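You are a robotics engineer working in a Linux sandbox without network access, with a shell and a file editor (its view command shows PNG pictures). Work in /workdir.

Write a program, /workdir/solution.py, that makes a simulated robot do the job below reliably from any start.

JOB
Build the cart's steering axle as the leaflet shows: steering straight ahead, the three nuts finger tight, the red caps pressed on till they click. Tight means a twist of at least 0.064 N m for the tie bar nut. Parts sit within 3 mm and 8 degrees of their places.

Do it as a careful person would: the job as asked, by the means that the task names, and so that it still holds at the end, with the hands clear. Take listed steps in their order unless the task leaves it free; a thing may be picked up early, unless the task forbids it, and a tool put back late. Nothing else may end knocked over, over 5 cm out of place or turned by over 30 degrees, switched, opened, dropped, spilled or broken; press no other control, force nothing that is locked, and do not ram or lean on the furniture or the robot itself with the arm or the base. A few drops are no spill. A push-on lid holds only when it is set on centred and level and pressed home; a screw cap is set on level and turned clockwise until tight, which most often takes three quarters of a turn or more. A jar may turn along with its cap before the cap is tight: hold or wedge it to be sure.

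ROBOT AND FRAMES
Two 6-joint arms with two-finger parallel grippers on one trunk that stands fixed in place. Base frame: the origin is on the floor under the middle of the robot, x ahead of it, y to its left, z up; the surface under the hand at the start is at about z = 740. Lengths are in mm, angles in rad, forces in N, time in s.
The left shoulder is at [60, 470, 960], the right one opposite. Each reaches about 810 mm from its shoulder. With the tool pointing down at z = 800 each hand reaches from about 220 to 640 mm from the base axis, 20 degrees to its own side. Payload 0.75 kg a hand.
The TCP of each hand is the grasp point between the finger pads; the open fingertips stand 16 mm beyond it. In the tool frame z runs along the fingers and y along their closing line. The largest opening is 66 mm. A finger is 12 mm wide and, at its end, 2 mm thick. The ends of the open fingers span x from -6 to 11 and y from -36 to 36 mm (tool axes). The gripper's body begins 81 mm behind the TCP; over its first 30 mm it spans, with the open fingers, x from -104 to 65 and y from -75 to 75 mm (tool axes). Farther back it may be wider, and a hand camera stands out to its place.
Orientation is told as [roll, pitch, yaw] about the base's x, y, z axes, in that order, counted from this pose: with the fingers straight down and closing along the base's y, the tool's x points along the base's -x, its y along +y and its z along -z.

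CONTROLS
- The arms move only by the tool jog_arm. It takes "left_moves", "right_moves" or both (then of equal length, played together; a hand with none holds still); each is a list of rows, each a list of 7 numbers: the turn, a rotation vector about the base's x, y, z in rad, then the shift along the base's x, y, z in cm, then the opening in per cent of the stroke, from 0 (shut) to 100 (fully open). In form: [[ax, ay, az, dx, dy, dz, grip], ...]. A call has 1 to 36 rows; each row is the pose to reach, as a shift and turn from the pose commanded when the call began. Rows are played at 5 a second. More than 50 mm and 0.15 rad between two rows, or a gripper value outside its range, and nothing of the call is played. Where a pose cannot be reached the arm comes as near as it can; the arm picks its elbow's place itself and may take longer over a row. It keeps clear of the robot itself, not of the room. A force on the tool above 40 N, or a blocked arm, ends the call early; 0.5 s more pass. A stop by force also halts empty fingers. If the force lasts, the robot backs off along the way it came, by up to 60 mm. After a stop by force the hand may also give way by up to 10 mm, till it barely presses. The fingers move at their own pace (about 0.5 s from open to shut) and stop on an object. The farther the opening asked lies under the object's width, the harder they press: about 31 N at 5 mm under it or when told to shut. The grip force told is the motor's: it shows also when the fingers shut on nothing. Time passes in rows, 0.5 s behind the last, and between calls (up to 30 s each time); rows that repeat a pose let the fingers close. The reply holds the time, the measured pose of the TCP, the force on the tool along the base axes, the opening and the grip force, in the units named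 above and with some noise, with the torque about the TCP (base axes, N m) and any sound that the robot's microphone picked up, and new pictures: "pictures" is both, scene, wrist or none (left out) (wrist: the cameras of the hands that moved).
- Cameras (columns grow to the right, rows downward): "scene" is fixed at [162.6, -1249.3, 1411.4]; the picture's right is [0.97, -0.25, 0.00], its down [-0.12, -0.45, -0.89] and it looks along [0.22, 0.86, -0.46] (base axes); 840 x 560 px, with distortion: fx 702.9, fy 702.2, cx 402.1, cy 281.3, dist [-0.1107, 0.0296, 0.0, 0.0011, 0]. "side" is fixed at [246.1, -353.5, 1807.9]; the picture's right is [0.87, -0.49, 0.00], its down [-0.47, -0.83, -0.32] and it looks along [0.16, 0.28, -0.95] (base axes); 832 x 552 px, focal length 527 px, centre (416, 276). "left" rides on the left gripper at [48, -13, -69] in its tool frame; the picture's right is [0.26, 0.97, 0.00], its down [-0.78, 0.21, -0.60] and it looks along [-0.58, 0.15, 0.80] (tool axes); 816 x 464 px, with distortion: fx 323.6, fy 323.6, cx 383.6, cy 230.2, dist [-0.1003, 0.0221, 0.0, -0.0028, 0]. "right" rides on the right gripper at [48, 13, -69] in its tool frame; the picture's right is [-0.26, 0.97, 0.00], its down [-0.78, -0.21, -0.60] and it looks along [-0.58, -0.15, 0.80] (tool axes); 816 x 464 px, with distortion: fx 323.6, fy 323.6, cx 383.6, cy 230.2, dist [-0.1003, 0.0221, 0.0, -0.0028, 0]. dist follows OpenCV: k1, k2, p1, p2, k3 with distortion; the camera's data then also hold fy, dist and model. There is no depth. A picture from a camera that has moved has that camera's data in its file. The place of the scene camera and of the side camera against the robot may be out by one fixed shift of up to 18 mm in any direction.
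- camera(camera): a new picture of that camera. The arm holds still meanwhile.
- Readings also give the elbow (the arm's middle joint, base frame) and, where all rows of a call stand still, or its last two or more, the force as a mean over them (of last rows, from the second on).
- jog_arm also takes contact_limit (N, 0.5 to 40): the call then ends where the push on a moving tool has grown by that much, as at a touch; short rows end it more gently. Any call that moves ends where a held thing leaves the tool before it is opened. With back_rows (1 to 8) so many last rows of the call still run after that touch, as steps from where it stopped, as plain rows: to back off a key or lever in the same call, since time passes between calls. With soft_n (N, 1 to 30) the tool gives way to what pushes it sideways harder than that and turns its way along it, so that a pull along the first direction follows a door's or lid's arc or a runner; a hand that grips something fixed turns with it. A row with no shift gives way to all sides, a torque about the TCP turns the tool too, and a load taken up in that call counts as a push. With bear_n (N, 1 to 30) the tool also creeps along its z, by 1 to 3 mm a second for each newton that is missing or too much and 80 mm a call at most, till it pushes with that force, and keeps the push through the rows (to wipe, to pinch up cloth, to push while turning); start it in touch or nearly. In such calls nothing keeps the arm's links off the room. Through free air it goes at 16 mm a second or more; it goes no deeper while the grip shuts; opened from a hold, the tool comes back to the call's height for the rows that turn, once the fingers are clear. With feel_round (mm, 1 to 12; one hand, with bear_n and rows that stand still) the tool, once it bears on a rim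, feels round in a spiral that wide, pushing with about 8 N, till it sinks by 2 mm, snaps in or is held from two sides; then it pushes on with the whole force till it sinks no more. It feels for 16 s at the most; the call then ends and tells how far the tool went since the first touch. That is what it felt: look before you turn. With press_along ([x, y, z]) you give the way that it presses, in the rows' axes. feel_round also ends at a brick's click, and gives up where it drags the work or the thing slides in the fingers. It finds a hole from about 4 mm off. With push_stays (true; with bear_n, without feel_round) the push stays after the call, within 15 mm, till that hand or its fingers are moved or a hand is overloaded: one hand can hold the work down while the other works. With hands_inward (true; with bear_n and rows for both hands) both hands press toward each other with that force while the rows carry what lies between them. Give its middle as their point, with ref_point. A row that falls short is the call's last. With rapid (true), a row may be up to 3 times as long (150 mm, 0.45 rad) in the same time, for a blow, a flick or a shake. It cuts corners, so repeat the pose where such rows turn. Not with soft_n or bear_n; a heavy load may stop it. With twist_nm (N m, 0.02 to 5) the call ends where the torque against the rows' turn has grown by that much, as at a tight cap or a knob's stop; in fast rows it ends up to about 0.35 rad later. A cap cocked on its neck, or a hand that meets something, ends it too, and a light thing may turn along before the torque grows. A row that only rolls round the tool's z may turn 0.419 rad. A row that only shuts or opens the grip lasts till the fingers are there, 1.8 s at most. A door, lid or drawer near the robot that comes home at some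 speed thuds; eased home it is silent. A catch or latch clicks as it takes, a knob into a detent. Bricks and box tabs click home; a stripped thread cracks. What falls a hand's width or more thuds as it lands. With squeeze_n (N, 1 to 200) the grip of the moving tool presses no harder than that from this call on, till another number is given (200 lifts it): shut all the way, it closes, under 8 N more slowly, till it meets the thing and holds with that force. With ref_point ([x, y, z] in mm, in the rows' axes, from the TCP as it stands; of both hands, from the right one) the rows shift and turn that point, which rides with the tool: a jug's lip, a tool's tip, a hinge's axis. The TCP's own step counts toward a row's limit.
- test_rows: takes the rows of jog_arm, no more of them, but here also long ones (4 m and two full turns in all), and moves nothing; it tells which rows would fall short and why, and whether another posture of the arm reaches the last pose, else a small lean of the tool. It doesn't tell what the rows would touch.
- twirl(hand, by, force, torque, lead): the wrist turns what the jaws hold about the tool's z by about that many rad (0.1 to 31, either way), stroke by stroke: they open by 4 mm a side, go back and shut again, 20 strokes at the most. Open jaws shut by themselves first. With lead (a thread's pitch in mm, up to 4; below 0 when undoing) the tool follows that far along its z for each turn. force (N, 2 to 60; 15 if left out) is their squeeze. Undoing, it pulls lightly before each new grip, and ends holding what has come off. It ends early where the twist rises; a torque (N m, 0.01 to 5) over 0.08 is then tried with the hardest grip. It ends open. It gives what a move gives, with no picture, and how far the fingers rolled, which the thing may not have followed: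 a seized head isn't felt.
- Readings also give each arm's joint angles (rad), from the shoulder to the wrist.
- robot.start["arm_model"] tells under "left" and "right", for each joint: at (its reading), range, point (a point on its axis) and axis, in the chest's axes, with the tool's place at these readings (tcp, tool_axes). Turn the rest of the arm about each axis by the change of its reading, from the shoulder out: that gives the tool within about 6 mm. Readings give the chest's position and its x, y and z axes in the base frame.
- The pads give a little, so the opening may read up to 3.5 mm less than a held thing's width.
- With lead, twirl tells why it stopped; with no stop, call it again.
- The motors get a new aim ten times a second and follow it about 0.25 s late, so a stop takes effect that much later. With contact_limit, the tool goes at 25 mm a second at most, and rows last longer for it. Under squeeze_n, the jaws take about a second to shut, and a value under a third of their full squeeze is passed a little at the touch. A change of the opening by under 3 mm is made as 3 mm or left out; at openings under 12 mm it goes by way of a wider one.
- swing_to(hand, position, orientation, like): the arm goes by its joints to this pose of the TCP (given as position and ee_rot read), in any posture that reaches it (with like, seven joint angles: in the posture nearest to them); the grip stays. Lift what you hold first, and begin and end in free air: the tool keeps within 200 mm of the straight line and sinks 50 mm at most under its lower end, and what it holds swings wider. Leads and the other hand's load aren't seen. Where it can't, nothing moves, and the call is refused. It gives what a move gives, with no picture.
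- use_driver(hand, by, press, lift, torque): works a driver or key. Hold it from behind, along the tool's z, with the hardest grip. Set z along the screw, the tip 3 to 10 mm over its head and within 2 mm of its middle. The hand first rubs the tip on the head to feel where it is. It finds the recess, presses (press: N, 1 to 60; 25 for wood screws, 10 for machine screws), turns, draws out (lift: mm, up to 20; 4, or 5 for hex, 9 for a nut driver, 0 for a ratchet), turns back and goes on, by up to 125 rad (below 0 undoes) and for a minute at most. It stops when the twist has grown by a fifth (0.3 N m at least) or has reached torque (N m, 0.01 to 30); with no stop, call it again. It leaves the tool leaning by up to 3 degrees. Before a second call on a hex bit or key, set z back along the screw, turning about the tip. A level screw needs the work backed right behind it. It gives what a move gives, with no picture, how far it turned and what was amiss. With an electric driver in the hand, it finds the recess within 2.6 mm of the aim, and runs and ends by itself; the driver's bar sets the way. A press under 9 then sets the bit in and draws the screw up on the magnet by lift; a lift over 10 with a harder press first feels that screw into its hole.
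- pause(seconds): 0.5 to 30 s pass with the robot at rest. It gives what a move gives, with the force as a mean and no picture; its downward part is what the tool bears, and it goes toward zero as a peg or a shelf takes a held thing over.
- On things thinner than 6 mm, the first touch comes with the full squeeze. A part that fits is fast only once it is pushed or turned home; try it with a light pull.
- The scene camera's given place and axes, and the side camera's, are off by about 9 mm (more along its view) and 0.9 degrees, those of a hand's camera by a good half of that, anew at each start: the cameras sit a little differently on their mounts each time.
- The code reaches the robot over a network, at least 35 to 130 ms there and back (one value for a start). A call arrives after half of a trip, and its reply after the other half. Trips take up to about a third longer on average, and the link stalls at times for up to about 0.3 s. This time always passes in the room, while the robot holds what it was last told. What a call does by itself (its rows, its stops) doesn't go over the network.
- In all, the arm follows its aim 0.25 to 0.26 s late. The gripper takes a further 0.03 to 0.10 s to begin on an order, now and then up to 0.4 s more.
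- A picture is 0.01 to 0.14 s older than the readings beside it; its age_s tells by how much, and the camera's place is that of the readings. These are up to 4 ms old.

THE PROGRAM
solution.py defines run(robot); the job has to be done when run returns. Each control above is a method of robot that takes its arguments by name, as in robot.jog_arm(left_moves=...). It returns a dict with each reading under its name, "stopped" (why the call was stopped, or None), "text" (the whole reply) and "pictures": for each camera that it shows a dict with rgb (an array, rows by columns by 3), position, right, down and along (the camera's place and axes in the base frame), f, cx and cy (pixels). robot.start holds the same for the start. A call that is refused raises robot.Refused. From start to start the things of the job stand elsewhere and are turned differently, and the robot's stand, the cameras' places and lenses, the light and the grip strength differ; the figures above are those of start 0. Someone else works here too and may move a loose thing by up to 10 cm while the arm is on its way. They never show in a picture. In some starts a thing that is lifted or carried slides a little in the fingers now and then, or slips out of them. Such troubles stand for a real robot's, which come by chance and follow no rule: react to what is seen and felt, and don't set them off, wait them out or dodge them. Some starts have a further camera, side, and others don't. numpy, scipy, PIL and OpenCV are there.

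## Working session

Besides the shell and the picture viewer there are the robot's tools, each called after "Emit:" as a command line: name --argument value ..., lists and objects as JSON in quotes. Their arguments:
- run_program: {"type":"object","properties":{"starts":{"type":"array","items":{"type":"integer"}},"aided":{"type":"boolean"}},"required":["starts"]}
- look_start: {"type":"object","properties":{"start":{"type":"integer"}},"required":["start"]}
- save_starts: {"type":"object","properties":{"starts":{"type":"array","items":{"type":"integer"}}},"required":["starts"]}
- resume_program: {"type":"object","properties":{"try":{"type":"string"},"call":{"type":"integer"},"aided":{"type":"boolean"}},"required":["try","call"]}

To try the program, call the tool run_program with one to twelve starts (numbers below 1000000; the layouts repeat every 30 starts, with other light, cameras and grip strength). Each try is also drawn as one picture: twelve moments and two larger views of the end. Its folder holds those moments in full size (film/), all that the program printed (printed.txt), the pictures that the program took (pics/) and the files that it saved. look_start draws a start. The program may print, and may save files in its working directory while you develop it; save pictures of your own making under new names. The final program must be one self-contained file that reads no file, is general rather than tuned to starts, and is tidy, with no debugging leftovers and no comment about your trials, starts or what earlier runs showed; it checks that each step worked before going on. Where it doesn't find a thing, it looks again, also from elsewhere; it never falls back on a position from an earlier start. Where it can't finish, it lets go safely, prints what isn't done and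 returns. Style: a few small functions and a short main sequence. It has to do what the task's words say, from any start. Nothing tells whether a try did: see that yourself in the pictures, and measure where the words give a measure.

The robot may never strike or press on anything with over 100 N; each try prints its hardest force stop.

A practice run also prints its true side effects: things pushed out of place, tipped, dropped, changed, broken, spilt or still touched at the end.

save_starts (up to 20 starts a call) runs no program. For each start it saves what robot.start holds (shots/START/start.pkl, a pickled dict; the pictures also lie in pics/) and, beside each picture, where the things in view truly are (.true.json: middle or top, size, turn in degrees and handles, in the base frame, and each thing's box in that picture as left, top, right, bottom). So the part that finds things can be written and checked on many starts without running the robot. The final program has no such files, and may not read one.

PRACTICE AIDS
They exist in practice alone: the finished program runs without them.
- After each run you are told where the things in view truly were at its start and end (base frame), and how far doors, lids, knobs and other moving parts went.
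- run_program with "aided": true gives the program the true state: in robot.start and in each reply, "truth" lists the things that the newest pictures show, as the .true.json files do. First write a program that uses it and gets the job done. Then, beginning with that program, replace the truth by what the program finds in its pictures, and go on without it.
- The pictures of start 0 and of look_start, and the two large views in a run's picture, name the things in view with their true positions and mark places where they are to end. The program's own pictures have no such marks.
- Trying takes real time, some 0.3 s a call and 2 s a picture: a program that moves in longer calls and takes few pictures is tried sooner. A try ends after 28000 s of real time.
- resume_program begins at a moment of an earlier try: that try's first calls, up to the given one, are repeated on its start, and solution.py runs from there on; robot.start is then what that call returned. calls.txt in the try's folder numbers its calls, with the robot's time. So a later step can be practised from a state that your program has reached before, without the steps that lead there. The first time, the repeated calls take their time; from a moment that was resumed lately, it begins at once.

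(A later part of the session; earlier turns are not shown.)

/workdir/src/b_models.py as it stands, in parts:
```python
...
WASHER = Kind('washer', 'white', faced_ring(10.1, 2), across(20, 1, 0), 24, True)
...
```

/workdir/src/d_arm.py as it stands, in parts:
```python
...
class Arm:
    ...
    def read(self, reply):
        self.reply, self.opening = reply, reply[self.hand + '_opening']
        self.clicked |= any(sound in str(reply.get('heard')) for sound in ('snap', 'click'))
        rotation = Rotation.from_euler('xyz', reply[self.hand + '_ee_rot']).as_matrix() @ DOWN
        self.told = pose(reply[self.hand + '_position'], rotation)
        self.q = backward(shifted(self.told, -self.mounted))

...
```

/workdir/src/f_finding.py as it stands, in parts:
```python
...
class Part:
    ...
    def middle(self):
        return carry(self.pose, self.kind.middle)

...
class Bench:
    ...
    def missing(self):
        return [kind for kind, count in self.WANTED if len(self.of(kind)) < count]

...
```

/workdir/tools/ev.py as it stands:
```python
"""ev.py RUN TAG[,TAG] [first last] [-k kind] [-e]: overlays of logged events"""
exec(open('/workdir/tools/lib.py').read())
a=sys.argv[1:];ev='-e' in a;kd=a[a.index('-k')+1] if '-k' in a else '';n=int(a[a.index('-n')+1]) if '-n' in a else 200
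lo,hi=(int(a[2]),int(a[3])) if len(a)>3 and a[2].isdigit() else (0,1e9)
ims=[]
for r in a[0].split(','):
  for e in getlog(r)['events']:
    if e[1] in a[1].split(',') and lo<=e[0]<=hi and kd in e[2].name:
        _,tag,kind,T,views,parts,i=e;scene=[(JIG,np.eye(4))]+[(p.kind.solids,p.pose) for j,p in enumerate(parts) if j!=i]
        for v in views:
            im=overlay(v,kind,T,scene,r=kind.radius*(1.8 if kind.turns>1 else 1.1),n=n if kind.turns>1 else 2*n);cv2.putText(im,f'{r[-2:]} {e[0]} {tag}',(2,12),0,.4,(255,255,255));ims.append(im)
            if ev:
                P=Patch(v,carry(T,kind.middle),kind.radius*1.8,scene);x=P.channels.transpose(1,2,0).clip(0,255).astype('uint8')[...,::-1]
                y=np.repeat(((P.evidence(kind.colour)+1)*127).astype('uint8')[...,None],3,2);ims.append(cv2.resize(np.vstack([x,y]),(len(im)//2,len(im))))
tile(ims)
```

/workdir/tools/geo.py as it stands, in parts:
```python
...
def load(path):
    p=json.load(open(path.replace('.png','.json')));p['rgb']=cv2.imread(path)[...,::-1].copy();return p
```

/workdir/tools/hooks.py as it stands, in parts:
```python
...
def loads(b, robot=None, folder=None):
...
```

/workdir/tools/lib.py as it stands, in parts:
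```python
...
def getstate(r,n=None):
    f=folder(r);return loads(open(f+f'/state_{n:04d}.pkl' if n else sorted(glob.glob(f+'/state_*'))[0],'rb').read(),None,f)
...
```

```bash
cd /workdir && sed -n 440,600p runs/024_start0/printed.txt | grep -v "in hand\|KEY" | cut -c1-190
```

```text
[642 1235s] threading [ 1.34 -1.27 -0.65 -0.28 -0.42  0.14] rise 3.0 [0.0, -0.3, 6.1]
[644 1238s] pull 10 [-1.54  1.58  1.8 ] [1.2, -0.2, -5.1] 12.2
[648 1243s] track left knuckle 0.47 [0.62 0.05 0.18] 44.8
[648 1243s] MARK tighten
[648 1243s] tighten left lean 0 bend 0.95
[650 1250s] track left knuckle 0.44 [ 1.2  -0.31  0.53] 44.4
[653 1254s] nut taken [-1.11  1.7  -0.73  0.34  0.35  0.04] opening 13.9 height 7.3
[654 1258s] stroke False 4.68 True 13.9 [1.4, -1.1, 4.4] [-0.03, 0.06, 0.01] []
[657 1264s] track left knuckle 0.45 [ 0.6  -0.69  0.29] 45.8
[661 1269s] nut taken [ 0.99  1.01 -0.08  0.06 -0.29  0.01] opening 13.9 height 6.4
[662 1272s] stroke False 5.23 True 13.9 [-0.2, 0.8, -0.3] [-0.05, 0.11, 0.02] []
[665 1278s] track left knuckle 0.42 [ 1.22 -0.43  0.31] 45.8
[668 1282s] nut taken [ 1.3  -0.27  0.2   0.01 -0.12 -0.02] opening 13.9 height 5.3
[669 1286s] stroke False 5.23 True 13.9 [-1.1, 0.7, 2.2] [-0.08, 0.06, 0.03] []
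[672 1292s] track left knuckle 0.39 [ 1.13 -0.87  0.17] 45.9
[675 1296s] nut taken [ 0.78  0.68  0.38 -0.08 -0.11  0.19] opening 13.9 height 4.3
[676 1299s] stroke False 5.24 True 13.9 [-1.8, 1.6, 3.0] [-0.11, -0.03, 0.0] []
[679 1306s] track left knuckle 0.41 [ 0.33 -0.46 -0.48] 46.1
[683 1311s] nut taken [ 0.85 -0.37  0.19 -0.58 -0.54  0.06] opening 13.8 height 3.2
[684 1314s] stroke False 5.22 True 13.7 [-2.1, 3.3, -5.4] [0.12, 0.0, 0.0] []
[687 1321s] track left knuckle 0.43 [ 1.15 -1.34 -0.47] 46.3
[690 1325s] nut taken [ 0.1   1.28 -1.23  0.12  0.19  0.15] opening 13.7 height 2.2
[691 1328s] stroke False 5.21 True 12.2 [-4.2, 3.8, 3.4] [-0.15, -0.13, 0.08] []
[694 1335s] track left knuckle 0.42 [-0.06 -0.47 -0.12] 46.1
[702 1344s] nut taken [ 1.49  0.07  2.05 -0.35 -0.84 -0.01] opening 12.2 height 1.2
[703 1350s] CALL jog_arm stopped in row 27 (left hand): the torque grew by the amount asked; the commanded pose is now the measured one []
[704 1351s] stroke False 4.13 False 12.2 [-2.9, 1.4, 1.2] [-0.13, -0.13, 0.07] []
[707 1357s] track left knuckle 0.39 [ 0.13 -0.88 -0.38] 48.0
[713 1364s] nut taken [ 2.13 -0.81  1.96 -0.7  -0.7   0.29] opening 12.1 height 0.3
[714 1365s] CALL jog_arm stopped in row 3 (left hand): the torque grew by the amount asked; the commanded pose is now the measured one []
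[715 1366s] stroke True 0.03 False 12.1 [0.0, -0.6, -2.6] [0.04, 0.03, 0.04] []
[717 1369s] track left knuckle 0.51 [0.38 0.21 0.2 ] 46.2
[719 1377s] track yoke 0.71 [ 0.91 -0.12  0.66] 46.8
[723 1384s] at grasp [-0.3   0.27 -0.32  0.02 -0.12 -0.09]
[724 1386s] gripped [-0.4  -0.04 -1.22 -0.06 -0.03  0.13] 32.8 of 32.0
[725 1387s] track yoke 0.56 [-0.15  0.23  0.49] 29.4
[725 1387s] steer 29.6 [-2.3, -3.1, 4.3] 32.8
[726 1389s] track yoke 0.62 [-0.22 -0.18  0.65] 12.9
[726 1389s] steer 12.4 [4.7, 3.5, 1.0] 32.8
[727 1391s] track yoke 0.63 [-0.22  0.15  0.64] -4.7
[727 1391s] steer -4.8 [-3.6, -5.9, 4.6] 32.8
[728 1392s] track yoke 0.63 [0.08 0.38 0.54] -21.4
[728 1392s] steer -22.0 [-2.4, -4.5, 2.6] 32.8
[729 1394s] track yoke 0.43 [-0.03  0.28  0.23] -39.0
[729 1394s] steer -39.2 [-3.0, -3.1, 4.3] 32.8
[730 1396s] track yoke 0.58 [-0.11  0.06  0.46] -55.3
[730 1396s] steer -56.4 [-2.5, -4.7, 2.8] 32.8
[731 1397s] track yoke 0.67 [-0.06  0.38  0.39] -61.0
[731 1397s] steer -62.3 [-2.8, -5.4, 2.8] 32.8
[734 1402s] MARK nut
[737 1413s] examine nut 0.83 [   6.13 -322.04    3.89] moved [0.29 0.04 0.18] tilt 0
[737 1413s] plan right 0.3 True [ 38.77 -69.98  60.  ] tilt 0
[740 1417s] at grasp [-0.06 -0.44  0.48 -0.07  0.11  0.21]
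[741 1419s] gripped [-0.03 -0.92  0.3  -0.25  0.03  0.22] 12.1 of 13.0
[744 1425s] track yoke 0.68 [ 0.08  0.6  -0.27] -60.6
[746 1427s] lined up [0. 0.] [-0.67 -0.13  4.63 -0.29  0.11  0.26]
[747 1428s] threading [ 1.47  0.6   0.84 -0.01 -0.21 -0.11] rise 3.0 [-0.3, -0.7, 3.5]
[749 1431s] pull 10 [-2.22 -0.57  3.66] [-2.3, -0.8, -12.4] 12.0
[753 1437s] track yoke 0.38 [0.3  0.22 0.13] -58.1
[753 1437s] MARK tighten
[753 1437s] tighten right lean 0 bend 0.87
[755 1444s] track yoke 0.15 [ 0.2  -0.83  0.16] -40.7
[763 1453s] nut taken [  8.55 -10.41   0.65  -0.5    0.26  -1.79] opening 0.0 height 7.3
[766 1457s] track yoke 0.28 [-0.47  0.68  0.33] -66.2
[771 1464s] nut taken [ 0.36  0.05  1.16 -0.13 -0.07 -0.12] opening 12.2 height 7.3
[772 1467s] stroke False 4.6 True 12.2 [-4.4, -3.9, 2.6] [0.05, 0.03, 0.02] []
[775 1473s] track yoke 0.2 [ 0.2  -1.1   0.23] -44.5
[778 1477s] nut taken [-0.82 -0.37 -3.2  -0.04  0.22  0.09] opening 0.0 height 6.4
[781 1481s] track yoke 0.31 [-0.37 -0.2   0.25] -44.0
[784 1485s] nut taken [-0.12 -0.96 -1.01 -0.01  0.1   0.03] opening 0.0 height 6.4
[787 1489s] track yoke 0.32 [-0.36 -0.13  0.2 ] -41.8
[794 1497s] nut taken [ 0.76  1.31  0.59  0.14 -0.36 -0.12] opening 0.0 height 6.4
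[797 1500s] track yoke 0.33 [-0.38 -0.14  0.16] -40.8
[802 1506s] nut taken [ 0.15  0.23  0.7   0.12 -0.21 -0.06] opening 0.0 height 6.4
Trying again, as the nut is not on its stud.
[805 1512s] track yoke 0.6 [-0.14  0.47  0.28] -62.8
[805 1512s] MARK nut
[811 1535s] examine nut 0.79 [ -17.68 -492.59   -8.36] moved [ 0.82 -1.34 -0.36] tilt 0
[811 1535s] plan right 0.3 True [ 36.61 -71.13  59.08] tilt 0
[815 1542s] at grasp [-0.98  0.16 -0.9   0.33  0.32  0.08]
[816 1544s] gripped [-0.48 -0.03 -1.2   0.33  0.32  0.08] 12.1 of 13.0
[819 1550s] track yoke 0.68 [ 0.28  0.86 -0.57] -63.1
[823 1554s] lined up [0. 0.] [ 1.5  -0.69  7.86 -0.05 -0.02  0.36]
[824 1556s] threading [ 4.19  1.36  7.52  0.5  -0.87 -0.11] rise 3.0 [1.4, -1.1, 19.4]
[826 1559s] pull 10 [-4.46  2.69  4.21] [3.7, 3.5, -2.2] 12.0
[827 1560s] pull 15 [-5.72  1.86  6.3 ] [1.3, 1.5, -2.5] 12.0
[830 1569s] track yoke 0.52 [ 0.12  0.9  -0.31] -60.1
[834 1573s] lined up [0. 0.] [ 1.06  1.7   7.19  0.28 -0.38  0.09]
[835 1574s] threading [ 1.58  1.98  6.89  0.51 -0.54  0.22] rise 3.0 [1.7, 3.2, 16.4]
[837 1578s] pull 10 [-0.26 -6.39  3.9 ] [0.4, 1.0, -2.9] 12.0
[838 1579s] pull 15 [-0.13 -5.57 10.82] [3.2, 1.3, -0.9] 12.0
[841 1588s] track yoke 0.68 [ 0.29  1.02 -0.26] -57.5
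[845 1592s] lined up [-0.25 -0.25] [ 1.42 -0.41  6.46  0.3  -0.49 -0.17]
[846 1593s] threading [ 1.64 -0.18  6.47  0.35 -0.6   0.01] rise 3.0 [-1.0, -1.8, 10.9]
[848 1597s] pull 10 [-4.13  0.43  3.85] [0.1, 0.2, -2.7] 12.0
[849 1598s] pull 15 [-4.4   0.02  8.45] [1.2, -0.1, -2.1] 12.0
[852 1606s] track yoke 0.71 [-0.08  1.09 -0.23] -55.3
[853 1608s] lined up [-0.75 -0.25] [ 0.04 -0.17  7.16 -0.03 -0.11  0.01]
[854 1609s] threading [ 3.48  1.84  5.91  0.47 -0.79  0.04] rise 3.0 [0.8, 0.0, 11.4]
[856 1612s] pull 10 [-1.33 -0.32  6.72] [-0.2, 0.1, -2.3] 12.0
[857 1613s] pull 15 [-1.29 -0.52 12.13] [0.4, 0.5, -1.3] 12.0
[860 1622s] track yoke 0.76 [0.15 0.88 0.02] -52.6
[862 1624s] lined up [-0.75 -0.25] [-0.84 -0.26  6.09  0.03 -0.01  0.23]
[863 1625s] threading [ 1.92  1.49  4.84  0.64 -0.77 -0.24] rise 3.0 [1.0, 0.8, 11.2]
[865 1629s] pull 10 [ 0.35 -0.08  6.75] [2.5, 2.1, -1.9] 12.0
[866 1630s] pull 15 [-0.31 -0.6  10.35] [0.3, 0.9, -2.7] 12.0
[869 1638s] track yoke 0.74 [ 0.04  0.71 -0.09] -48.2
[873 1643s] lined up [-0.75 -0.25] [-0.16 -1.09  6.01 -0.38  0.11 -0.01]
[874 1644s] threading [ 1.56  0.56  4.6   0.43 -0.23 -0.08] rise 3.0 [2.2, 1.1, 13.1]
[876 1647s] pull 10 [-1.44 -1.52  6.31] [2.6, 2.3, -1.8] 12.0
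[877 1648s] pull 15 [-2.1  -2.13 11.12] [1.7, 0.7, -2.0] 12.0
[880 1656s] track yoke 0.65 [-0.02  0.74  0.08] -45.7
[883 1660s] lined up [-1.   -0.25] [-1.6  -0.25  6.49 -0.03  0.48 -0.01]
[884 1661s] threading [ 1.34  2.09  4.28  0.47 -0.61  0.18] rise 3.0 [0.2, 1.0, 8.7]
[886 1664s] pull 10 [-2.15  1.62  5.75] [1.5, 0.3, -1.6] 12.0
[887 1665s] pull 15 [-2.32  1.21 11.05] [0.5, 1.1, -2.0] 12.0
[890 1674s] track yoke 0.65 [ 0.03  0.98 -0.1 ] -43.9
[893 1677s] lined up [-1.  -0.5] [-0.67 -0.67  5.59 -0.01  0.11 -0.06]
[894 1678s] threading [ 0.94  0.28  3.62  0.38 -0.42  0.1 ] rise 3.0 [-1.0, 0.4, 12.4]
[896 1682s] pull 10 [-1.12 -0.51  9.52] [4.9, 3.8, -0.8] 12.0
[899 1690s] track yoke 0.65 [0.11 1.15 0.01] -42.0
[902 1694s] lined up [-1.25 -0.5 ] [-1.78 -0.4   6.07 -0.29  0.13 -0.1 ]
[903 1695s] threading [ 0.25  1.55  2.91  0.42 -0.61  0.43] rise 3.0 [-0.2, 0.9, 12.4]
[905 1698s] pull 10 [0.43 0.4  5.6 ] [4.5, 4.0, -0.7] 12.0
[906 1699s] pull 15 [0.25 0.2  8.22] [1.9, 1.4, -1.3] 12.0
[909 1708s] track yoke 0.62 [0.19 1.01 0.  ] -38.6
[913 1713s] lined up [-1.25 -0.75] [-2.54 -1.27  5.53 -0.52  0.46  0.12]
[914 1714s] threading [-0.62  0.62  2.4   0.6  -0.62  0.29] rise 3.0 [-1.6, -0.7, 10.0]
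[916 1717s] pull 10 [0.93 0.51 7.72] [2.1, 1.5, -1.7] 12.0
[919 1726s] track yoke 0.62 [0.29 0.89 0.02] -37.5
[921 1728s] lined up [-1.  -1.5] [-1.22 -1.1   5.51  0.11  0.05 -0.04]
[922 1729s] threading [ 0.23  0.07  2.78  0.16 -0.59  0.17] rise 3.0 [-1.5, -2.0, 6.7]
[924 1732s] pull 10 [-1.24  0.43  6.88] [0.5, 1.5, -1.6] 12.0
[925 1733s] pull 15 [-1.51  0.01 10.76] [0.6, 0.4, -1.9] 12.0
[928 1742s] track yoke 0.65 [-0.06  1.24  0.26] -36.0
[932 1746s] lined up [-1.25 -1.75] [ 0.24 -1.85  7.47  0.11 -0.18 -0.06]
[933 1747s] threading [-0.62 -0.7   2.38  0.55 -0.47 -0.27] rise 3.0 [1.2, 0.8, 7.9]
[935 1751s] pull 10 [-1.89  4.65  9.85] [3.0, 2.6, -1.5] 12.0
Trying again, as the nut does not go on its pin.
[940 1761s] set down [-0.11  0.24 -0.41 -0.09 -0.1  -0.06]
[943 1766s] examine nut 0.89 [  74.02 -240.13    3.97] moved [-0.88 -0.47  0.18] tilt 180
[944 1769s] track yoke 0.78 [0.03 1.1  0.05] -35.4
[949 1780s] at grasp [-0.21 -1.41  0.86 -0.42 -0.3  -0.15]
[950 1781s] gripped [ 0.09 -0.82  0.18 -0.32 -0.36 -0.25] 32.5 of 32.0
[951 1783s] track yoke 0.4 [0.39 0.57 1.21] -51.2
[951 1783s] steer -52.6 [2.2, -4.0, 1.7] 32.5
```

```bash
cd /workdir && sed -n 80,100p tools/lib.py; python3 tools/ev.py 024_start0 track 744 806 -n 140
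```

```text
def getstate(r,n=None):
    f=folder(r);return loads(open(f+f'/state_{n:04d}.pkl' if n else sorted(glob.glob(f+'/state_*'))[0],'rb').read(),None,f)
def surveyed(r): return [e[2] for e in getlog(r)['events'] if e[1]=='survey'][0]
_PF={}
def picfile(f,call,hand):
    if f not in _PF:
        L=loads(open(f+'/log.pkl','rb').read(),None,f);cs=[c[0] for c in L['calls'] if c[1]=='camera' or 'pictures' in c[2]]
        fs=[p for p in sorted(glob.glob(f+'/pics/*.png'),key=lambda p:int(os.path.basename(p).split('_')[0])) if 'left' in p or 'right' in p]
        _PF[f]=dict(zip(cs[::-1],fs[::-1]))
    return _PF[f].get(call,f+f'/pics/000_{hand}.png')
def joints_log(r,hand,a,b):
    L=getlog(r);arm=[x for x in getstate(r).arms if x.hand==hand][0];out=[]
    for n,name,k,o in L['calls']:
        arm.read(o);out.append((n,k,arm.q.copy(),arm.tool(),o))
    return arm,[x for x in out if a<=x[0]<=b]
def commands_log(r,hand):
    arm,J=joints_log(r,hand,0,1e9);cmd=forward([a for a in getstate(r).arms if a.hand==hand][0].command);out=[]
    for n,k,q,T,o in J:
        if hand+'_moves' in k:
            C=backward(np.array([pose(cmd[:3,3]+np.array(r[3:6])*10,turn(r[:3])@cmd[:3,:3]) for r in k[hand+'_moves']]));cmd=forward(C[-1])
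            if o['stopped']: cmd=forward(q)
```

View /workdir/v/a.png

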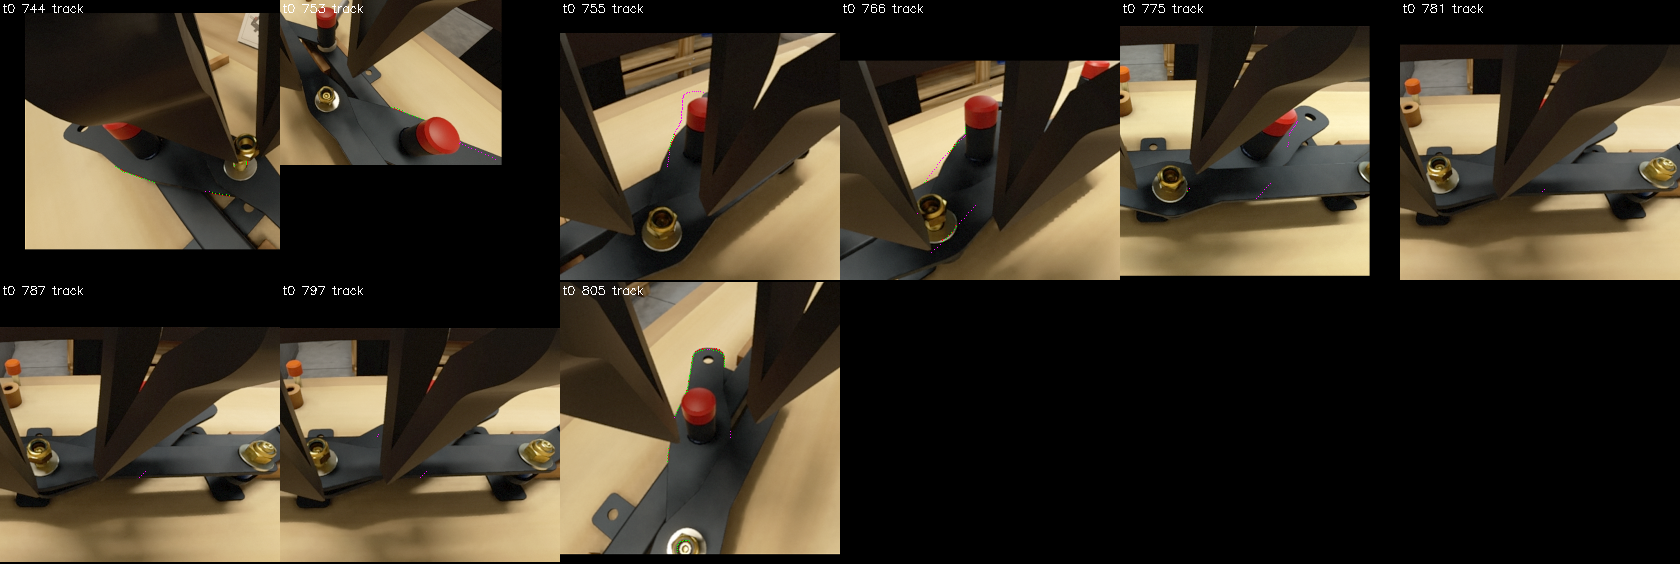

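```bash
cd /workdir && python3 tools/ev.py 024_start11 examine 86 104 -k collar -e -n 160 && cp v/a.png v/b1.png && python3 tools/ev.py 024_start13 examine 135 147 -k collar -e -n 160 && cp v/a.png v/b2.png && python3 tools/ev.py 024_start23 examine 763 774 -e -n 160 && cp v/a.png v/b3.png && python3 - <<'E'
import cv2,numpy as np
I=[cv2.imread(f'/workdir/v/b{i}.png') for i in (1,2,3)];W=max(i.shape[1] for i in I)
cv2.imwrite('/workdir/v/a.png',np.vstack([np.pad(i,((0,0),(0,W-i.shape[1]),(0,0))) for i in I]))
E
```

```text
(no output)
```

View /workdir/v/a.png

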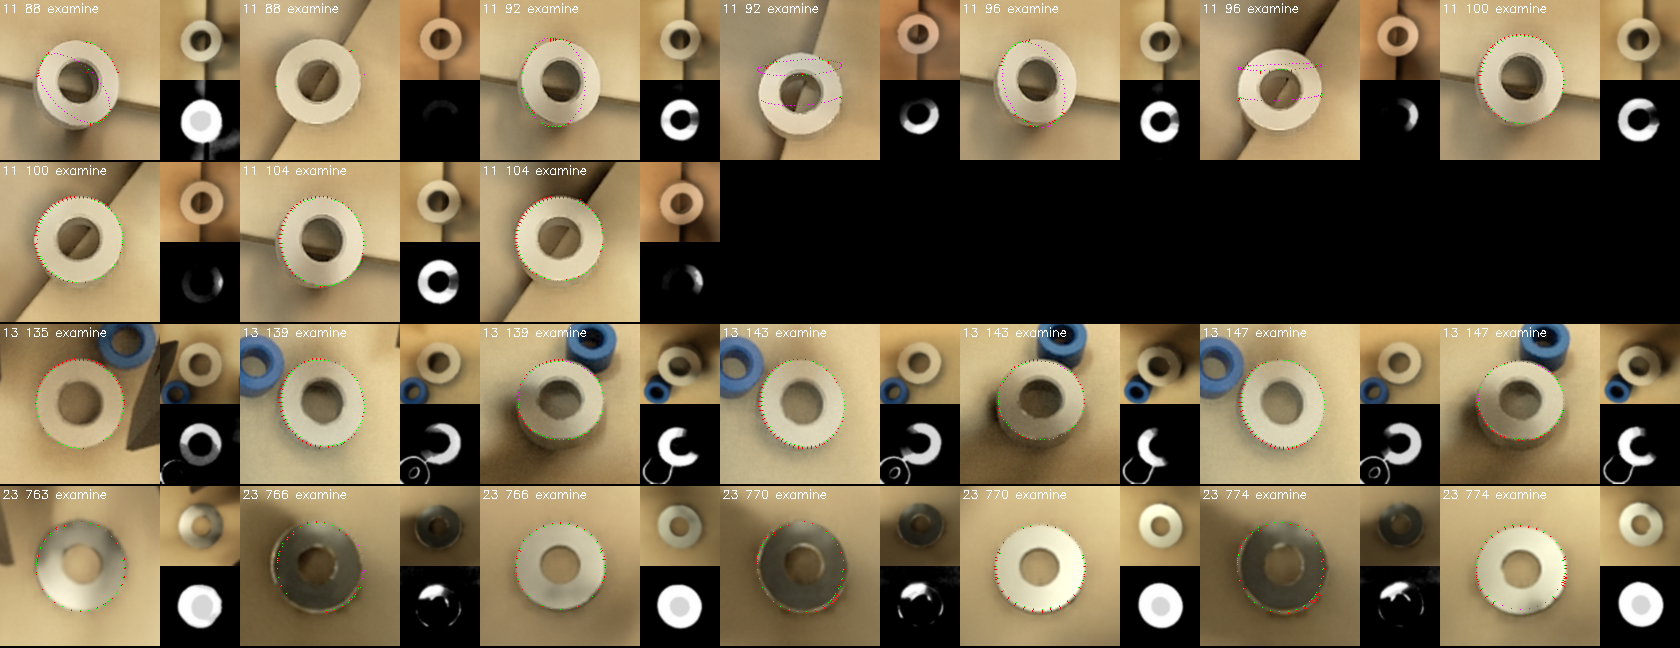

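```bash
cd /workdir && cat > /tmp/k2.py <<'E'
exec(open('/workdir/tools/lib.py').read())
from collections import Counter
for s in (0,4,7,11,13,15,23,24):
    b=getstate(f'024_start{s}/'[:-1]+'') if False else loads(open(sorted(glob.glob(f'/workdir/runs/024_start{s}/state_*'))[0],'rb').read())
    print(s,'missing',[k.name for k in b.missing()], 'z',[a.errors[:3] for a in b.arms])
    print('   ',' | '.join(f"{p.kind.name[-7:]} {p.middle[0]:.0f},{p.middle[1]:.0f} t{np.degrees(p.tilt):.0f}" for p in b.parts if p.kind is not WASHER))
E
python3 /tmp/k2.py; sed -n 1,12p runs/024_start13/printed.txt | cut -c1-170; sed -n 85,92p runs/024_start0/printed.txt | cut -c1-170;  sed -n 30,38p runs/024_start23/printed.txt | cut -c1-170; sed -n 68,75p runs/024_start23/printed.txt | cut -c1-170
```

```text
0 missing [] z [array([-370.66, -420.31,  208.81]), array([-368.6 ,  517.64,  208.8 ])]
    leaflet 347,-47 t0 | tie bar 153,-0 t0 | knuckle 124,291 t0 | yoke 122,-406 t0 | knuckle 172,-249 t0 | bar pin -142,-127 t0 | red cap 99,86 t0 | red cap -1,296 t0 | red cap 75,171 t0 | spacer -67,177 t0 | spacer 6,434 t90 | spacer -36,312 t0 |  collar -31,220 t0 |  collar -124,303 t7 |  collar -113,372 t0 | nut 6,-322 t0 | nut -18,-491 t180 | nut 17,-504 t0
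4 missing [] z [array([-367.16, -419.28,  208.3 ]), array([-372.62,  518.58,  207.81])]
    leaflet 364,-99 t0 | tie bar 153,-0 t0 | knuckle 109,293 t0 | yoke 14,-442 t13 | knuckle 149,-299 t0 | bar pin -145,-198 t0 | red cap -74,59 t0 | red cap -91,-68 t0 | red cap -165,137 t180 | spacer 119,210 t0 | spacer -149,195 t0 | spacer -119,268 t0 |  collar 49,224 t0 |  collar -14,346 t0 |  collar -89,322 t0 | nut -9,-313 t0 | nut -155,-342 t180 | nut -154,-275 t180
7 missing ['nut'] z [array([-370.9, -421.3,  209.1]), array([-374.57,  519.47,  208.26])]
    leaflet 330,-9 t0 | tie bar 153,-1 t0 | knuckle 112,300 t0 | knuckle 138,-278 t0 | yoke 16,-468 t0 | bar pin 4,-230 t0 | red cap 203,174 t90 | red cap -5,205 t0 | red cap -145,59 t43 | spacer -13,341 t0 | spacer -162,332 t0 | spacer -84,408 t0 |  collar 112,-20 t0 |  collar 99,201 t0 |  collar -131,386 t5 | nut 9,-391 t0 | nut -84,-292 t0
11 missing ['thrust collar'] z [array([-360.99, -470.13,  206.96]), array([-369.42,  470.69,  208.57])]
    leaflet 367,-16 t0 | tie bar 152,0 t0 | knuckle 63,317 t0 | knuckle 139,-467 t0 | yoke -62,-438 t17 | bar pin -134,-142 t0 | red cap -24,309 t0 | red cap -135,76 t0 | red cap -112,252 t0 | spacer 79,209 t0 | spacer 92,130 t0 | spacer -61,411 t0 |  collar -83,26 t0 |  collar -14,196 t0 | nut 156,-289 t0 | nut 105,-358 t0 | nut 65,-393 t0
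13 missing ['spacer', 'nut'] z [array([-421.02, -418.66,  207.74]), array([-420.43,  520.07,  208.25])]
    leaflet 334,-73 t0 | tie bar 153,-0 t0 | knuckle 145,269 t0 | knuckle 68,-261 t0 | yoke 148,-458 t0 | bar pin -123,-138 t0 | red cap 89,180 t0 | red cap 43,210 t0 | red cap -16,196 t0 | spacer -102,-1 t0 | spacer -47,360 t0 |  collar 81,50 t0 |  collar 14,326 t0 |  collar 66,392 t0 | nut 26,-366 t0 | nut -130,-411 t11
15 missing [] z [array([-376.63, -367.09,  204.52]), array([-369.53,  571.96,  210.03])]
    leaflet 376,11 t0 | tie bar 153,-0 t0 | knuckle 140,280 t0 | yoke -42,-472 t5 | knuckle 170,-293 t28 | bar pin 75,-184 t0 | red cap -76,245 t0 | red cap -123,178 t0 | red cap -133,14 t0 | spacer 74,170 t0 | spacer 17,317 t0 | spacer -17,416 t0 |  collar 101,106 t0 |  collar -11,235 t0 |  collar 63,375 t0 | nut 56,-291 t0 | nut 14,-304 t0 | nut -134,-310 t160
23 missing ['spacer'] z [array([-314.98, -467.88,  210.19]), array([-323.69,  472.15,  207.95])]
    leaflet 311,67 t0 | tie bar 153,-0 t0 | knuckle 95,295 t0 | yoke 74,-385 t0 | knuckle 56,-255 t0 | bar pin -147,-143 t0 | red cap 19,313 t0 | red cap 146,202 t0 | red cap -39,294 t0 | spacer -87,49 t90 | spacer -116,273 t90 |  collar -84,-6 t0 |  collar 43,403 t0 |  collar 80,220 t0 | nut 176,-234 t8 | nut 57,-464 t0 | nut -32,-478 t0
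24 missing ['spacer', 'nut'] z [array([-424.64, -420.  ,  207.88]), array([-421.87,  520.68,  204.67])]
    leaflet 354,102 t0 | tie bar 152,0 t0 | knuckle 149,271 t0 | yoke 63,-410 t0 | knuckle 221,-283 t17 | bar pin -38,-195 t0 | red cap 19,239 t0 | red cap -98,-52 t0 | red cap -107,336 t0 | spacer 70,53 t0 | spacer -47,224 t0 |  collar 103,122 t0 |  collar 88,166 t0 |  collar 46,416 t0 | nut 8,-303 t0 | nut -97,-424 t84
[39 124s] MARK thrust collar
[41 160s] examine thrust collar 0.37 [ 14.02 326.     4.21] moved [-0.08  0.23  0.2 ] tilt 0
[41 160s] plan left 3.3 False [-100.    40.    -0.1] tilt 8
[44 165s] at grasp [-1.4   1.   -0.93  0.24  0.31  0.07]
[45 166s] gripped [-1.51  0.3  -1.03  0.11  0.32  0.28] 23.2 of 24.6
[46 168s] in hand 0.45 23.2 [-0.13 -0.08  0.31] [0.02 0.2  0.01]
[49 173s] set down [ 1.65  0.45  0.15  0.15 -0.2   0.29]
[52 177s] examine thrust collar 0.83 [-97.49  39.55   4.11] moved [0.09 0.61 0.02] tilt 0
[52 177s] MARK thrust collar
[56 193s] examine thrust collar 0.86 [-96.65  39.12   4.05] moved [ 0.84 -0.43 -0.06] tilt 0
[56 193s] plan right 0.6 True [   0.  -140.    24.7] tilt 8
[59 197s] at grasp [ 0.59  2.02  1.75  0.46 -0.21  0.05]
[153 352s] track yoke 0.66 [-0.02  0.19  0.23] 0.3
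[153 352s] seat yoke 0.69 0.75 [0.05 0.08 0.48]
[153 352s] MARK right knuckle
[155 358s] examine right knuckle -0.13 [ 172.5  -248.57   15.99] moved [0.22 0.53 0.28] tilt 0
Trying again, as the right knuckle is not where it was seen.
[155 358s] MARK right knuckle
[162 381s] examine right knuckle 0.7 [ 116.82 -188.56   15.96] moved [ 0.35  1.32 -0.19] tilt 0
[162 381s] plan right 1.8 True [   0.  -140.    32.7] tilt 8
[83 226s] seat thrust collar 0.04 0.74 [ 0.1   0.26 -0.09]
[84 229s] track beam 0.67 [ 0.2  -0.59 -0.1 ] 0.0
[84 229s] seat thrust collar 0.27 0.77 [-0.15  0.13  0.76]
[84 229s] MARK thrust collar
[86 236s] examine thrust collar 0.07 [ 44.16 403.1    4.06] moved [0.78 0.18 0.02] tilt 0
Trying again, as the thrust collar is not where it was seen.
[86 236s] MARK thrust collar
[98 278s] examine thrust collar -0.1 [ 44.24 402.93   4.08] moved [ 0.42 -0.39 -0.29] tilt 0
Trying again, as the thrust collar is not where it was seen.
[145 366s] track yoke 0.65 [-0.23 -0.44  0.12] 1.0
[145 366s] seat yoke 0.28 0.78 [0.12 0.25 1.29]
[145 366s] MARK right knuckle
[147 372s] examine right knuckle -0.16 [  55.04 -254.09   15.9 ] moved [-0.75  0.91  0.21] tilt 0
Trying again, as the right knuckle is not where it was seen.
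[147 372s] MARK right knuckle
[151 384s] examine right knuckle 0.5 [ 119.23 -272.88   16.38] moved [-1.58  1.17  0.29] tilt 0
[151 384s] plan right 1.8 True [   0.  -140.    32.7] tilt 8
```

```bash
cd /workdir && sed -n 282,305p runs/024_start15/printed.txt | cut -c1-220; echo; sed -n 118,175p runs/024_start23/printed.txt | grep -v "track\|in hand" | cut -c1-170; echo; sed -n 305,372p runs/024_start23/printed.txt | cut -c1-170
```

```text
[424 855s] track yoke 0.6 [0.8  0.22 0.32] -48.0
[425 857s] track right knuckle 0.55 [ 0.54  0.64 -0.32] -48.8
[426 860s] track left knuckle 0.57 [ 0.24 -0.06  0.31] -48.3
[426 860s] MARK tie bar
[429 870s] examine tie bar 0.66 [152.79  -0.75  16.2 ] moved [-0.22 -0.51  0.04] tilt 0
[429 870s] plan right 3.4 True [ 53.51 -59.47  46.7 ] tilt 17
[432 874s] at grasp [-0.59 -0.35 -1.13 -0.01  0.22 -0.14]
[433 876s] gripped [-0.49 -0.44 -1.11 -0.12  0.21 -0.26] 33.4 of 34.5
[434 878s] in hand 0.83 33.4 [ 0.72  0.49 -0.73] [ 0.08 -0.02  0.01]
[435 880s] CALL jog_arm stopped in row 6 (right hand): the held thing left the tool; the commanded pose is now the measured one []
Trying again, as the right arm was stopped on its way.
[437 882s] track yoke 0.49 [0.07 0.16 0.46] -48.1
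[437 882s] seat tie bar -0.34 0.01 [-0.05 -0.    0.24]
[438 887s] track yoke 0.53 [0.   0.34 0.07] -47.9
[438 887s] seat tie bar -0.8 0.02 [-0.06  0.01 -3.13]
[439 891s] track yoke 0.59 [0.54 0.28 0.35] -48.0
[439 891s] seat tie bar -0.54 0.11 [-0.06  0.01  0.28]
[440 893s] track yoke 0.63 [ 0.28 -0.02  0.13] -48.1
[440 893s] seat tie bar -0.71 0.02 [0.04 0.01 1.42]
Trying again, as the tie bar is not in its seat.
[440 893s] MARK set_steering
[441 895s] track yoke 0.7 [0.87 0.19 0.16] -48.0
[442 897s] track right knuckle 0.57 [ 0.42 -0.04  0.47] -48.2
[443 900s] track left knuckle 0.57 [ 0.62 -0.14  0.53] -48.4

[210 484s] MARK red cap
[212 494s] examine red cap 0.95 [-37.71 293.73   7.05] moved [ 0.8  -0.16  0.04] tilt 0
[212 494s] plan left 4.1 True [   0.  -140.    64.7] tilt 30
[215 499s] at grasp [-0.86  1.17 -0.36  0.04  0.41  0.36]
[216 500s] gripped [-0.55  1.28 -0.66  0.    0.3   0.37] 20.8 of 22.0
[224 513s] lined up [0. 0.] [-0.09 -0.47 14.35  0.1  -0.13 -0.15]
[225 514s] threading [ 0.58 -2.02  7.84 -0.86 -0.04  0.02] rise 10 [-1.7, 5.0, 7.9]
[231 521s] lined up [-0.25  0.5 ] [-1.87 -0.12 10.46 -0.16  0.01  0.03]
[232 522s] threading [ 0.74 -1.08  9.   -0.58 -0.    0.05] rise 10 [-3.5, 6.1, 1.7]
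[238 528s] lined up [-0.5   0.75] [ 0.01  0.24 10.48 -0.51 -0.27  0.2 ]
[239 529s] threading [ 0.08 -1.4   8.34 -0.57 -0.3  -0.15] rise 10 [-2.4, 5.9, 0.5]
[245 535s] lined up [-0.25  1.25] [ 0.17  0.07 13.68 -0.39 -0.39  0.23]
[246 536s] threading [-0.23 -1.26  8.07 -0.74 -0.06 -0.38] rise 10 [-2.1, 3.2, 3.7]
[251 542s] lined up [-0.25  1.5 ] [-0.2   1.34 12.9  -0.4  -0.15 -0.15]
[252 543s] threading [ 0.89 -0.08  9.77 -0.69 -0.38 -0.03] rise 10 [-2.8, 5.1, 0.5]
[258 549s] lined up [-0.75  1.5 ] [-1.06  0.47 13.38  0.04  0.01 -0.06]
[259 550s] threading [-0.08 -1.21  9.07 -0.69 -0.3   0.1 ] rise 10 [0.5, -2.2, 3.8]
[265 556s] lined up [-1.   1.5] [-0.55  1.28 14.16  0.39 -0.33  0.03]
[266 558s] threading [-0.24 -1.04  6.73 -0.71  0.08  0.16] rise 10 [1.1, -2.0, 2.2]
[271 563s] lined up [-0.75  1.75] [-0.99  1.1  12.79  0.18 -0.2   0.25]
[272 564s] threading [-0.34 -0.98  7.01 -0.67 -0.2  -0.24] rise 10 [1.9, -2.6, 1.5]
[278 570s] lined up [-0.5  2. ] [-1.52  1.56 12.4   0.05  0.18  0.12]
[279 571s] threading [-0.53 -0.32  9.3  -0.72 -0.24  0.22] rise 10 [-1.4, 3.2, 4.0]
[284 576s] lined up [-0.25  2.25] [ 0.36  2.07 11.84 -0.05 -0.16  0.1 ]
[285 578s] threading [-0.04 -0.54  9.51 -0.66 -0.27  0.13] rise 10 [-0.9, 1.6, 3.3]
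[291 584s] lined up [-0.25  2.25] [-1.11  0.99 12.79 -0.52 -0.01 -0.01]
[292 585s] threading [-0.38 -0.2   9.19 -0.57 -0.28 -0.01] rise 10 [-3.1, 2.7, 2.5]
[295 588s] lined up [0.  2.5] [ 0.31  2.84 14.26 -0.05 -0.18  0.15]
[296 590s] threading [ 0.77  1.93 10.58 -0.63 -0.05 -0.06] rise 10 [-3.0, 4.7, 2.9]
Trying again, as the red cap does not go on its pin.
[301 601s] CALL jog_arm None ['left hand out of reach, approached as far as the arm can']
[301 601s] KEY left hand out of reach, approached as far as the arm can row 2 (row 2: the arm would meet the robot's body; short by 4.0 mm and 0.0 rad)
[302 602s] set down [-0.44 -0.65  0.39 -0.1   0.12  0.04]

[507 1007s] at grasp [-0.6  -1.08  0.14 -0.11 -0.13 -0.21]
[508 1008s] gripped [-0.49 -0.59 -0.25 -0.11 -0.02 -0.22] 21.6 of 22.0
[509 1010s] track left knuckle 0.33 [0.14 0.28 0.33] 15.9
[509 1010s] steer 16.8 [4.9, -3.5, -1.6] 21.6
[510 1011s] track left knuckle 0.35 [0.23 0.22 0.46] 33.2
[510 1011s] steer 34.0 [5.5, -3.8, -2.9] 21.6
[511 1013s] track left knuckle 0.32 [ 0.49  0.58 -0.26] 50.6
[511 1013s] steer 51.2 [4.5, -3.7, -2.0] 21.6
[512 1014s] track left knuckle 0.4 [-0.21  0.74  0.61] 58.7
[512 1014s] steer 59.5 [3.0, -3.3, -2.8] 21.6
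[513 1015s] track left knuckle 0.38 [-0.27  0.39  0.39] 60.6
[513 1015s] steer 61.4 [3.4, -3.8, -3.8] 21.6
[517 1022s] track yoke 0.53 [ 0.25  0.08 -0.23] 61.2
[519 1029s] track right knuckle 0.45 [-0.76  0.28  0.54] 59.9
[521 1035s] track left knuckle 0.55 [ 0.58 -0.08  0.36] 60.6
[521 1035s] MARK tie bar
[525 1049s] examine tie bar 0.66 [152.52   0.02  16.19] moved [-0.48  0.4   0.04] tilt 0
[525 1049s] plan right 4.2 True [38.57 70.09 46.7 ] tilt 24
[528 1053s] at grasp [-1.22  0.42  0.07 -0.14  0.12  0.05]
[529 1055s] gripped [-0.27  0.35 -0.56  0.1   0.09 -0.08] 33.5 of 34.5
[530 1057s] in hand 0.84 33.5 [ 0.97 -1.2  -1.83] [-1.03  1.85 -0.16]
[532 1060s] in hand 0.64 33.5 [-0.57 -0.13  0.25] [-0.1   0.64  0.04]
[532 1060s] track yoke 0.38 [-0.86  0.57  0.23] 61.1
[536 1064s] lined up [0. 0.] [-0.49  0.08 18.7  -0.07 -0.1   0.04]
[537 1066s] threading [ 2.26  3.84 18.44  1.2  -0.79 -0.13] rise 16.3 [-1.8, -1.3, 7.0]
[539 1068s] in hand 0.7 33.5 [ 0.17 -0.11  0.97] [ 0.06  1.62 -0.02]
[539 1068s] track yoke 0.38 [-0.51  0.32  0.3 ] 61.9
[543 1072s] lined up [0. 0.] [ 0.26  1.68 21.4   0.25 -0.57  0.23]
[544 1073s] threading [ 0.75  3.15 17.37  0.64 -0.57  0.65] rise 16.3 [-1.8, -3.3, 9.0]
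[546 1075s] in hand 0.73 33.5 [-0.02 -0.27  0.1 ] [-0.06  3.16  0.21]
[546 1075s] track yoke 0.4 [-0.57  0.42  0.4 ] 61.9
[550 1079s] lined up [ 0.   -0.25] [-1.28 -0.16 17.98 -0.14  0.22 -0.04]
[551 1080s] threading [-0.41  0.54 12.63  0.17 -0.17  0.25] rise 16.3 [-3.4, -5.0, -1.8]
[553 1083s] in hand 0.81 33.5 [-0.04  0.24  0.51] [ 0.32 -0.35 -0.02]
[553 1083s] track yoke 0.5 [-0.01  0.02  0.95] 62.7
[557 1087s] lined up [ 0.75 -1.  ] [ 1.88 -1.11 20.71  0.13 -0.19 -0.13]
[558 1088s] threading [ 1.83  0.95 15.14  0.77 -0.49  0.42] rise 16.3 [0.0, -0.3, 3.4]
[560 1090s] in hand 0.83 33.5 [0.03 0.13 0.09] [0.22 1.2  0.23]
[560 1090s] track yoke 0.49 [-0.15  0.02  0.95] 62.0
[564 1094s] lined up [ 0.   -1.25] [ 0.3  -0.16 20.15  0.41 -0.54  0.28]
[565 1096s] threading [ 0.25 -0.53 11.58  0.39 -0.06 -0.11] rise 16.3 [-1.9, -2.0, -0.1]
[566 1097s] down 0 [ 1.73  1.11  8.11  0.41 -0.43  0.19] [-4.5, -7.0, 7.7]
[567 1098s] down 1 [ 1.9   1.23  7.81  0.52 -0.41  0.2 ] [-4.5, -8.3, 11.2]
[568 1099s] down 2 [ 2.41  1.24  7.77 -0.7  -1.27 -0.01] [-7.5, -12.9, 12.2]
[569 1100s] down 3 [ 2.59  1.19  7.98  1.58 -1.18  0.21] [-3.3, -5.2, 10.1]
[570 1101s] down 4 [2.88 1.18 7.73 1.   0.97 0.35] [-10.3, -14.7, 13.5]
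[571 1102s] down 5 [ 3.43  1.36  7.47 -0.97 -0.41  0.06] [-6.7, -9.8, 13.4]
Trying again, as the tie bar sticks on its pin.
[575 1109s] set down [-7.81 -4.74  0.06 -0.26  0.01  0.08]
[578 1113s] examine tie bar 0.68 [144.55  -6.27  16.04] moved [-0.49 -0.2  -0.02] tilt 0
[578 1113s] MARK set_steering
[580 1121s] track yoke 0.67 [0.84 0.33 0.74] 60.3
[585 1131s] at grasp [-0.3  -0.02 -0.6   0.14 -0.05 -0.08]
[586 1133s] gripped [-0.35  0.37 -1.73  0.35 -0.02 -0.19] 32.4 of 32.0
[587 1134s] track yoke 0.51 [-0.29  0.31 -0.16] 62.4
[587 1134s] steer 62.0 [0.1, -1.6, 7.0] 32.4
[591 1139s] track right knuckle 0.51 [-0.81  0.31  0.19] 57.7
[595 1144s] at grasp [ 0.48  0.06 -0.89  0.12 -0.06  0.03]
[596 1146s] gripped [ 0.01 -0.34 -1.55 -0.14 -0.05  0.2 ] 21.6 of 22.0
[597 1147s] track right knuckle 0.33 [-0.42  0.61  0.04] 60.6
[597 1147s] steer 62.0 [3.5, 2.9, 0.8] 21.6
[598 1148s] track right knuckle 0.31 [-0.43  0.74  0.27] 61.4
[598 1148s] steer 63.4 [4.5, 5.3, 0.6] 21.6
[599 1149s] track right knuckle 0.31 [-0.27  0.66  0.02] 61.6
[599 1149s] steer 64.2 [5.3, 4.4, 0.4] 21.6
[600 1150s] track right knuckle 0.31 [-0.52  0.4   0.12] 61.9
[600 1150s] steer 65.1 [4.2, 2.8, -0.2] 21.6
[605 1161s] track left knuckle 0.54 [0.74 0.67 0.39] 58.9
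```

```bash
cd /workdir && ls runs/024_start4 runs/024_start4/film | head -40; grep -h "robot's body" runs/024_start*/printed.txt | grep KEY | wc -l; python3 - <<'E'
import pickle
s=pickle.load(open('/workdir/shots/0/start.pkl','rb'))
print(s.keys()); print(s['arm_model']); print(s['text'][:1500])
E
```

```text
runs/024_start4:
calls.txt
film
film.png
log.pkl
pics
printed.txt
solution.py
state_0035.pkl
state_0048.pkl
state_0068.pkl
state_0090.pkl
state_0109.pkl
state_0127.pkl
state_0145.pkl
state_0166.pkl
state_0192.pkl
state_0215.pkl
state_0219.pkl
state_0222.pkl
state_0225.pkl
state_0228.pkl
state_0231.pkl
state_0234.pkl
state_0237.pkl
state_0243.pkl

runs/024_start4/film:
00_0s.png
01_27s.png
02_49s.png
03_77s.png
04_106s.png
05_160s.png
06_194s.png
07_242s.png
08_304s.png
09_381s.png
10_448s.png
11_556s.png
22
dict_keys(['stopped', 'text', 'time_s', 'left_position', 'left_ee_rot', 'left_force', 'left_torque', 'left_opening', 'left_gripper_force', 'left_joint angles', 'left_elbow', 'right_position', 'right_ee_rot', 'right_force', 'right_torque', 'right_opening', 'right_gripper_force', 'right_joint angles', 'right_elbow', 'chest position', 'chest axes', 'pictures', 'arm_model'])
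{'left': {'at': [0.89134, 0.20298, 0.0, 1.30202, -0.00105, 1.65143, 0.88872], 'range': [[-3.05433, 3.05433], [-1.81514, 1.22173], [0.0, 0.0], [0.03491, 3.10669], [-3.05433, 3.05433], [-1.8326, 2.19911], [-3.05433, 3.05433]], 'point': [[60.0, 470.0, -48.1], [60.0, 470.0, 0.0], [60.0, 470.0, 0.0], [134.7, 377.6, 281.8], [260.1, 222.3, 295.0], [322.8, 144.7, 301.6], [321.9, 146.0, 196.8]], 'axis': [[0.0, 0.0, -1.0], [0.7779, 0.6284, 0.0], [0.0, 0.0, 0.0], [0.7779, 0.6284, 0.0], [-0.6271, 0.7762, -0.0658], [0.7778, 0.6285, 0.0011], [0.0085, -0.0122, 0.9999]], 'slides': [False, False, False, False, False, False, False], 'tcp': [321.2, 147.2, 101.8], 'tool_axes': [[-1.0, 0.0016, 0.0077], [0.0017, 0.9999, 0.0122], [-0.0077, 0.0122, -0.9999]]}, 'right': {'at': [0.906, 0.27838, 0.0, 1.33483, 0.00017, 1.54409, 0.90338], 'range': [[-3.05433, 3.05433], [-1.81514, 1.22173], [0.0, 0.0], [0.03491, 3.10669], [-3.05433, 3.05433], [-1.8326, 2.19911], [-3.05433, 3.05433]], 'point': [[60.0, -470.0, -48.0], [60.0, -470.0, 0.0], [60.0, -470.0, 0.0], [146.2, -360.1, 272.1], [269.4, -202.8, 263.6], [331.1, -124.2, 259.4], [330.0, -125.4, 154.7]], 'axis': [[0.0, 0.0, 1.0], [-0.787, 0.6169, 0.0], [0.0, 0.0, 0.0], [-0.787, 0.6169, 0.0], [0.6163, 0.7863, -0.0423], [-0.787, 0.6169, 0.0002], [-0.0098, -0.0121, -0.9999]], 'slides': [False, False, False, False, False, False, False], 'tcp': [329.2, -126.6, 59.7], 'tool_axes': [[-1.0, -0.0018, 0.009], [-0.0019, 0.9999, -0.0121], [-0.009, -0.0121, -0.9999]]}}
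time_s: 0.0
left_position: [321.2, 147.2, 1062.0]
left_ee_rot: [0.012, 0.007, -0.002]
left_force: [-0.8, -0.1, -0.3]
left_torque: [0.02, -0.02, -0.04]
left_opening: 66.0
left_gripper_force: 0.1
left_joint angles: [0.892, 0.202, 0.0, 1.302, -0.002, 1.651, 0.888]
left_elbow: [135.0, 378.0, 1242.1]
right_position: [329.1, -126.5, 1019.8]
right_ee_rot: [-0.012, 0.009, 0.002]
right_force: [0.7, -0.2, -0.4]
right_torque: [-0.01, -0.02, 0.01]
right_opening: 66.0
right_gripper_force: 0.0
right_joint angles: [0.906, 0.278, 0.0, 1.335, 0.0, 1.545, 0.904]
right_elbow: [146.0, -360.1, 1232.0]
chest position: [-0.1, -0.1, 960.0]
chest axes: [[1.0, 0.0, 0.0], [0.0, 1.0, 0.0], [0.0, 0.0, 1.0]]
```

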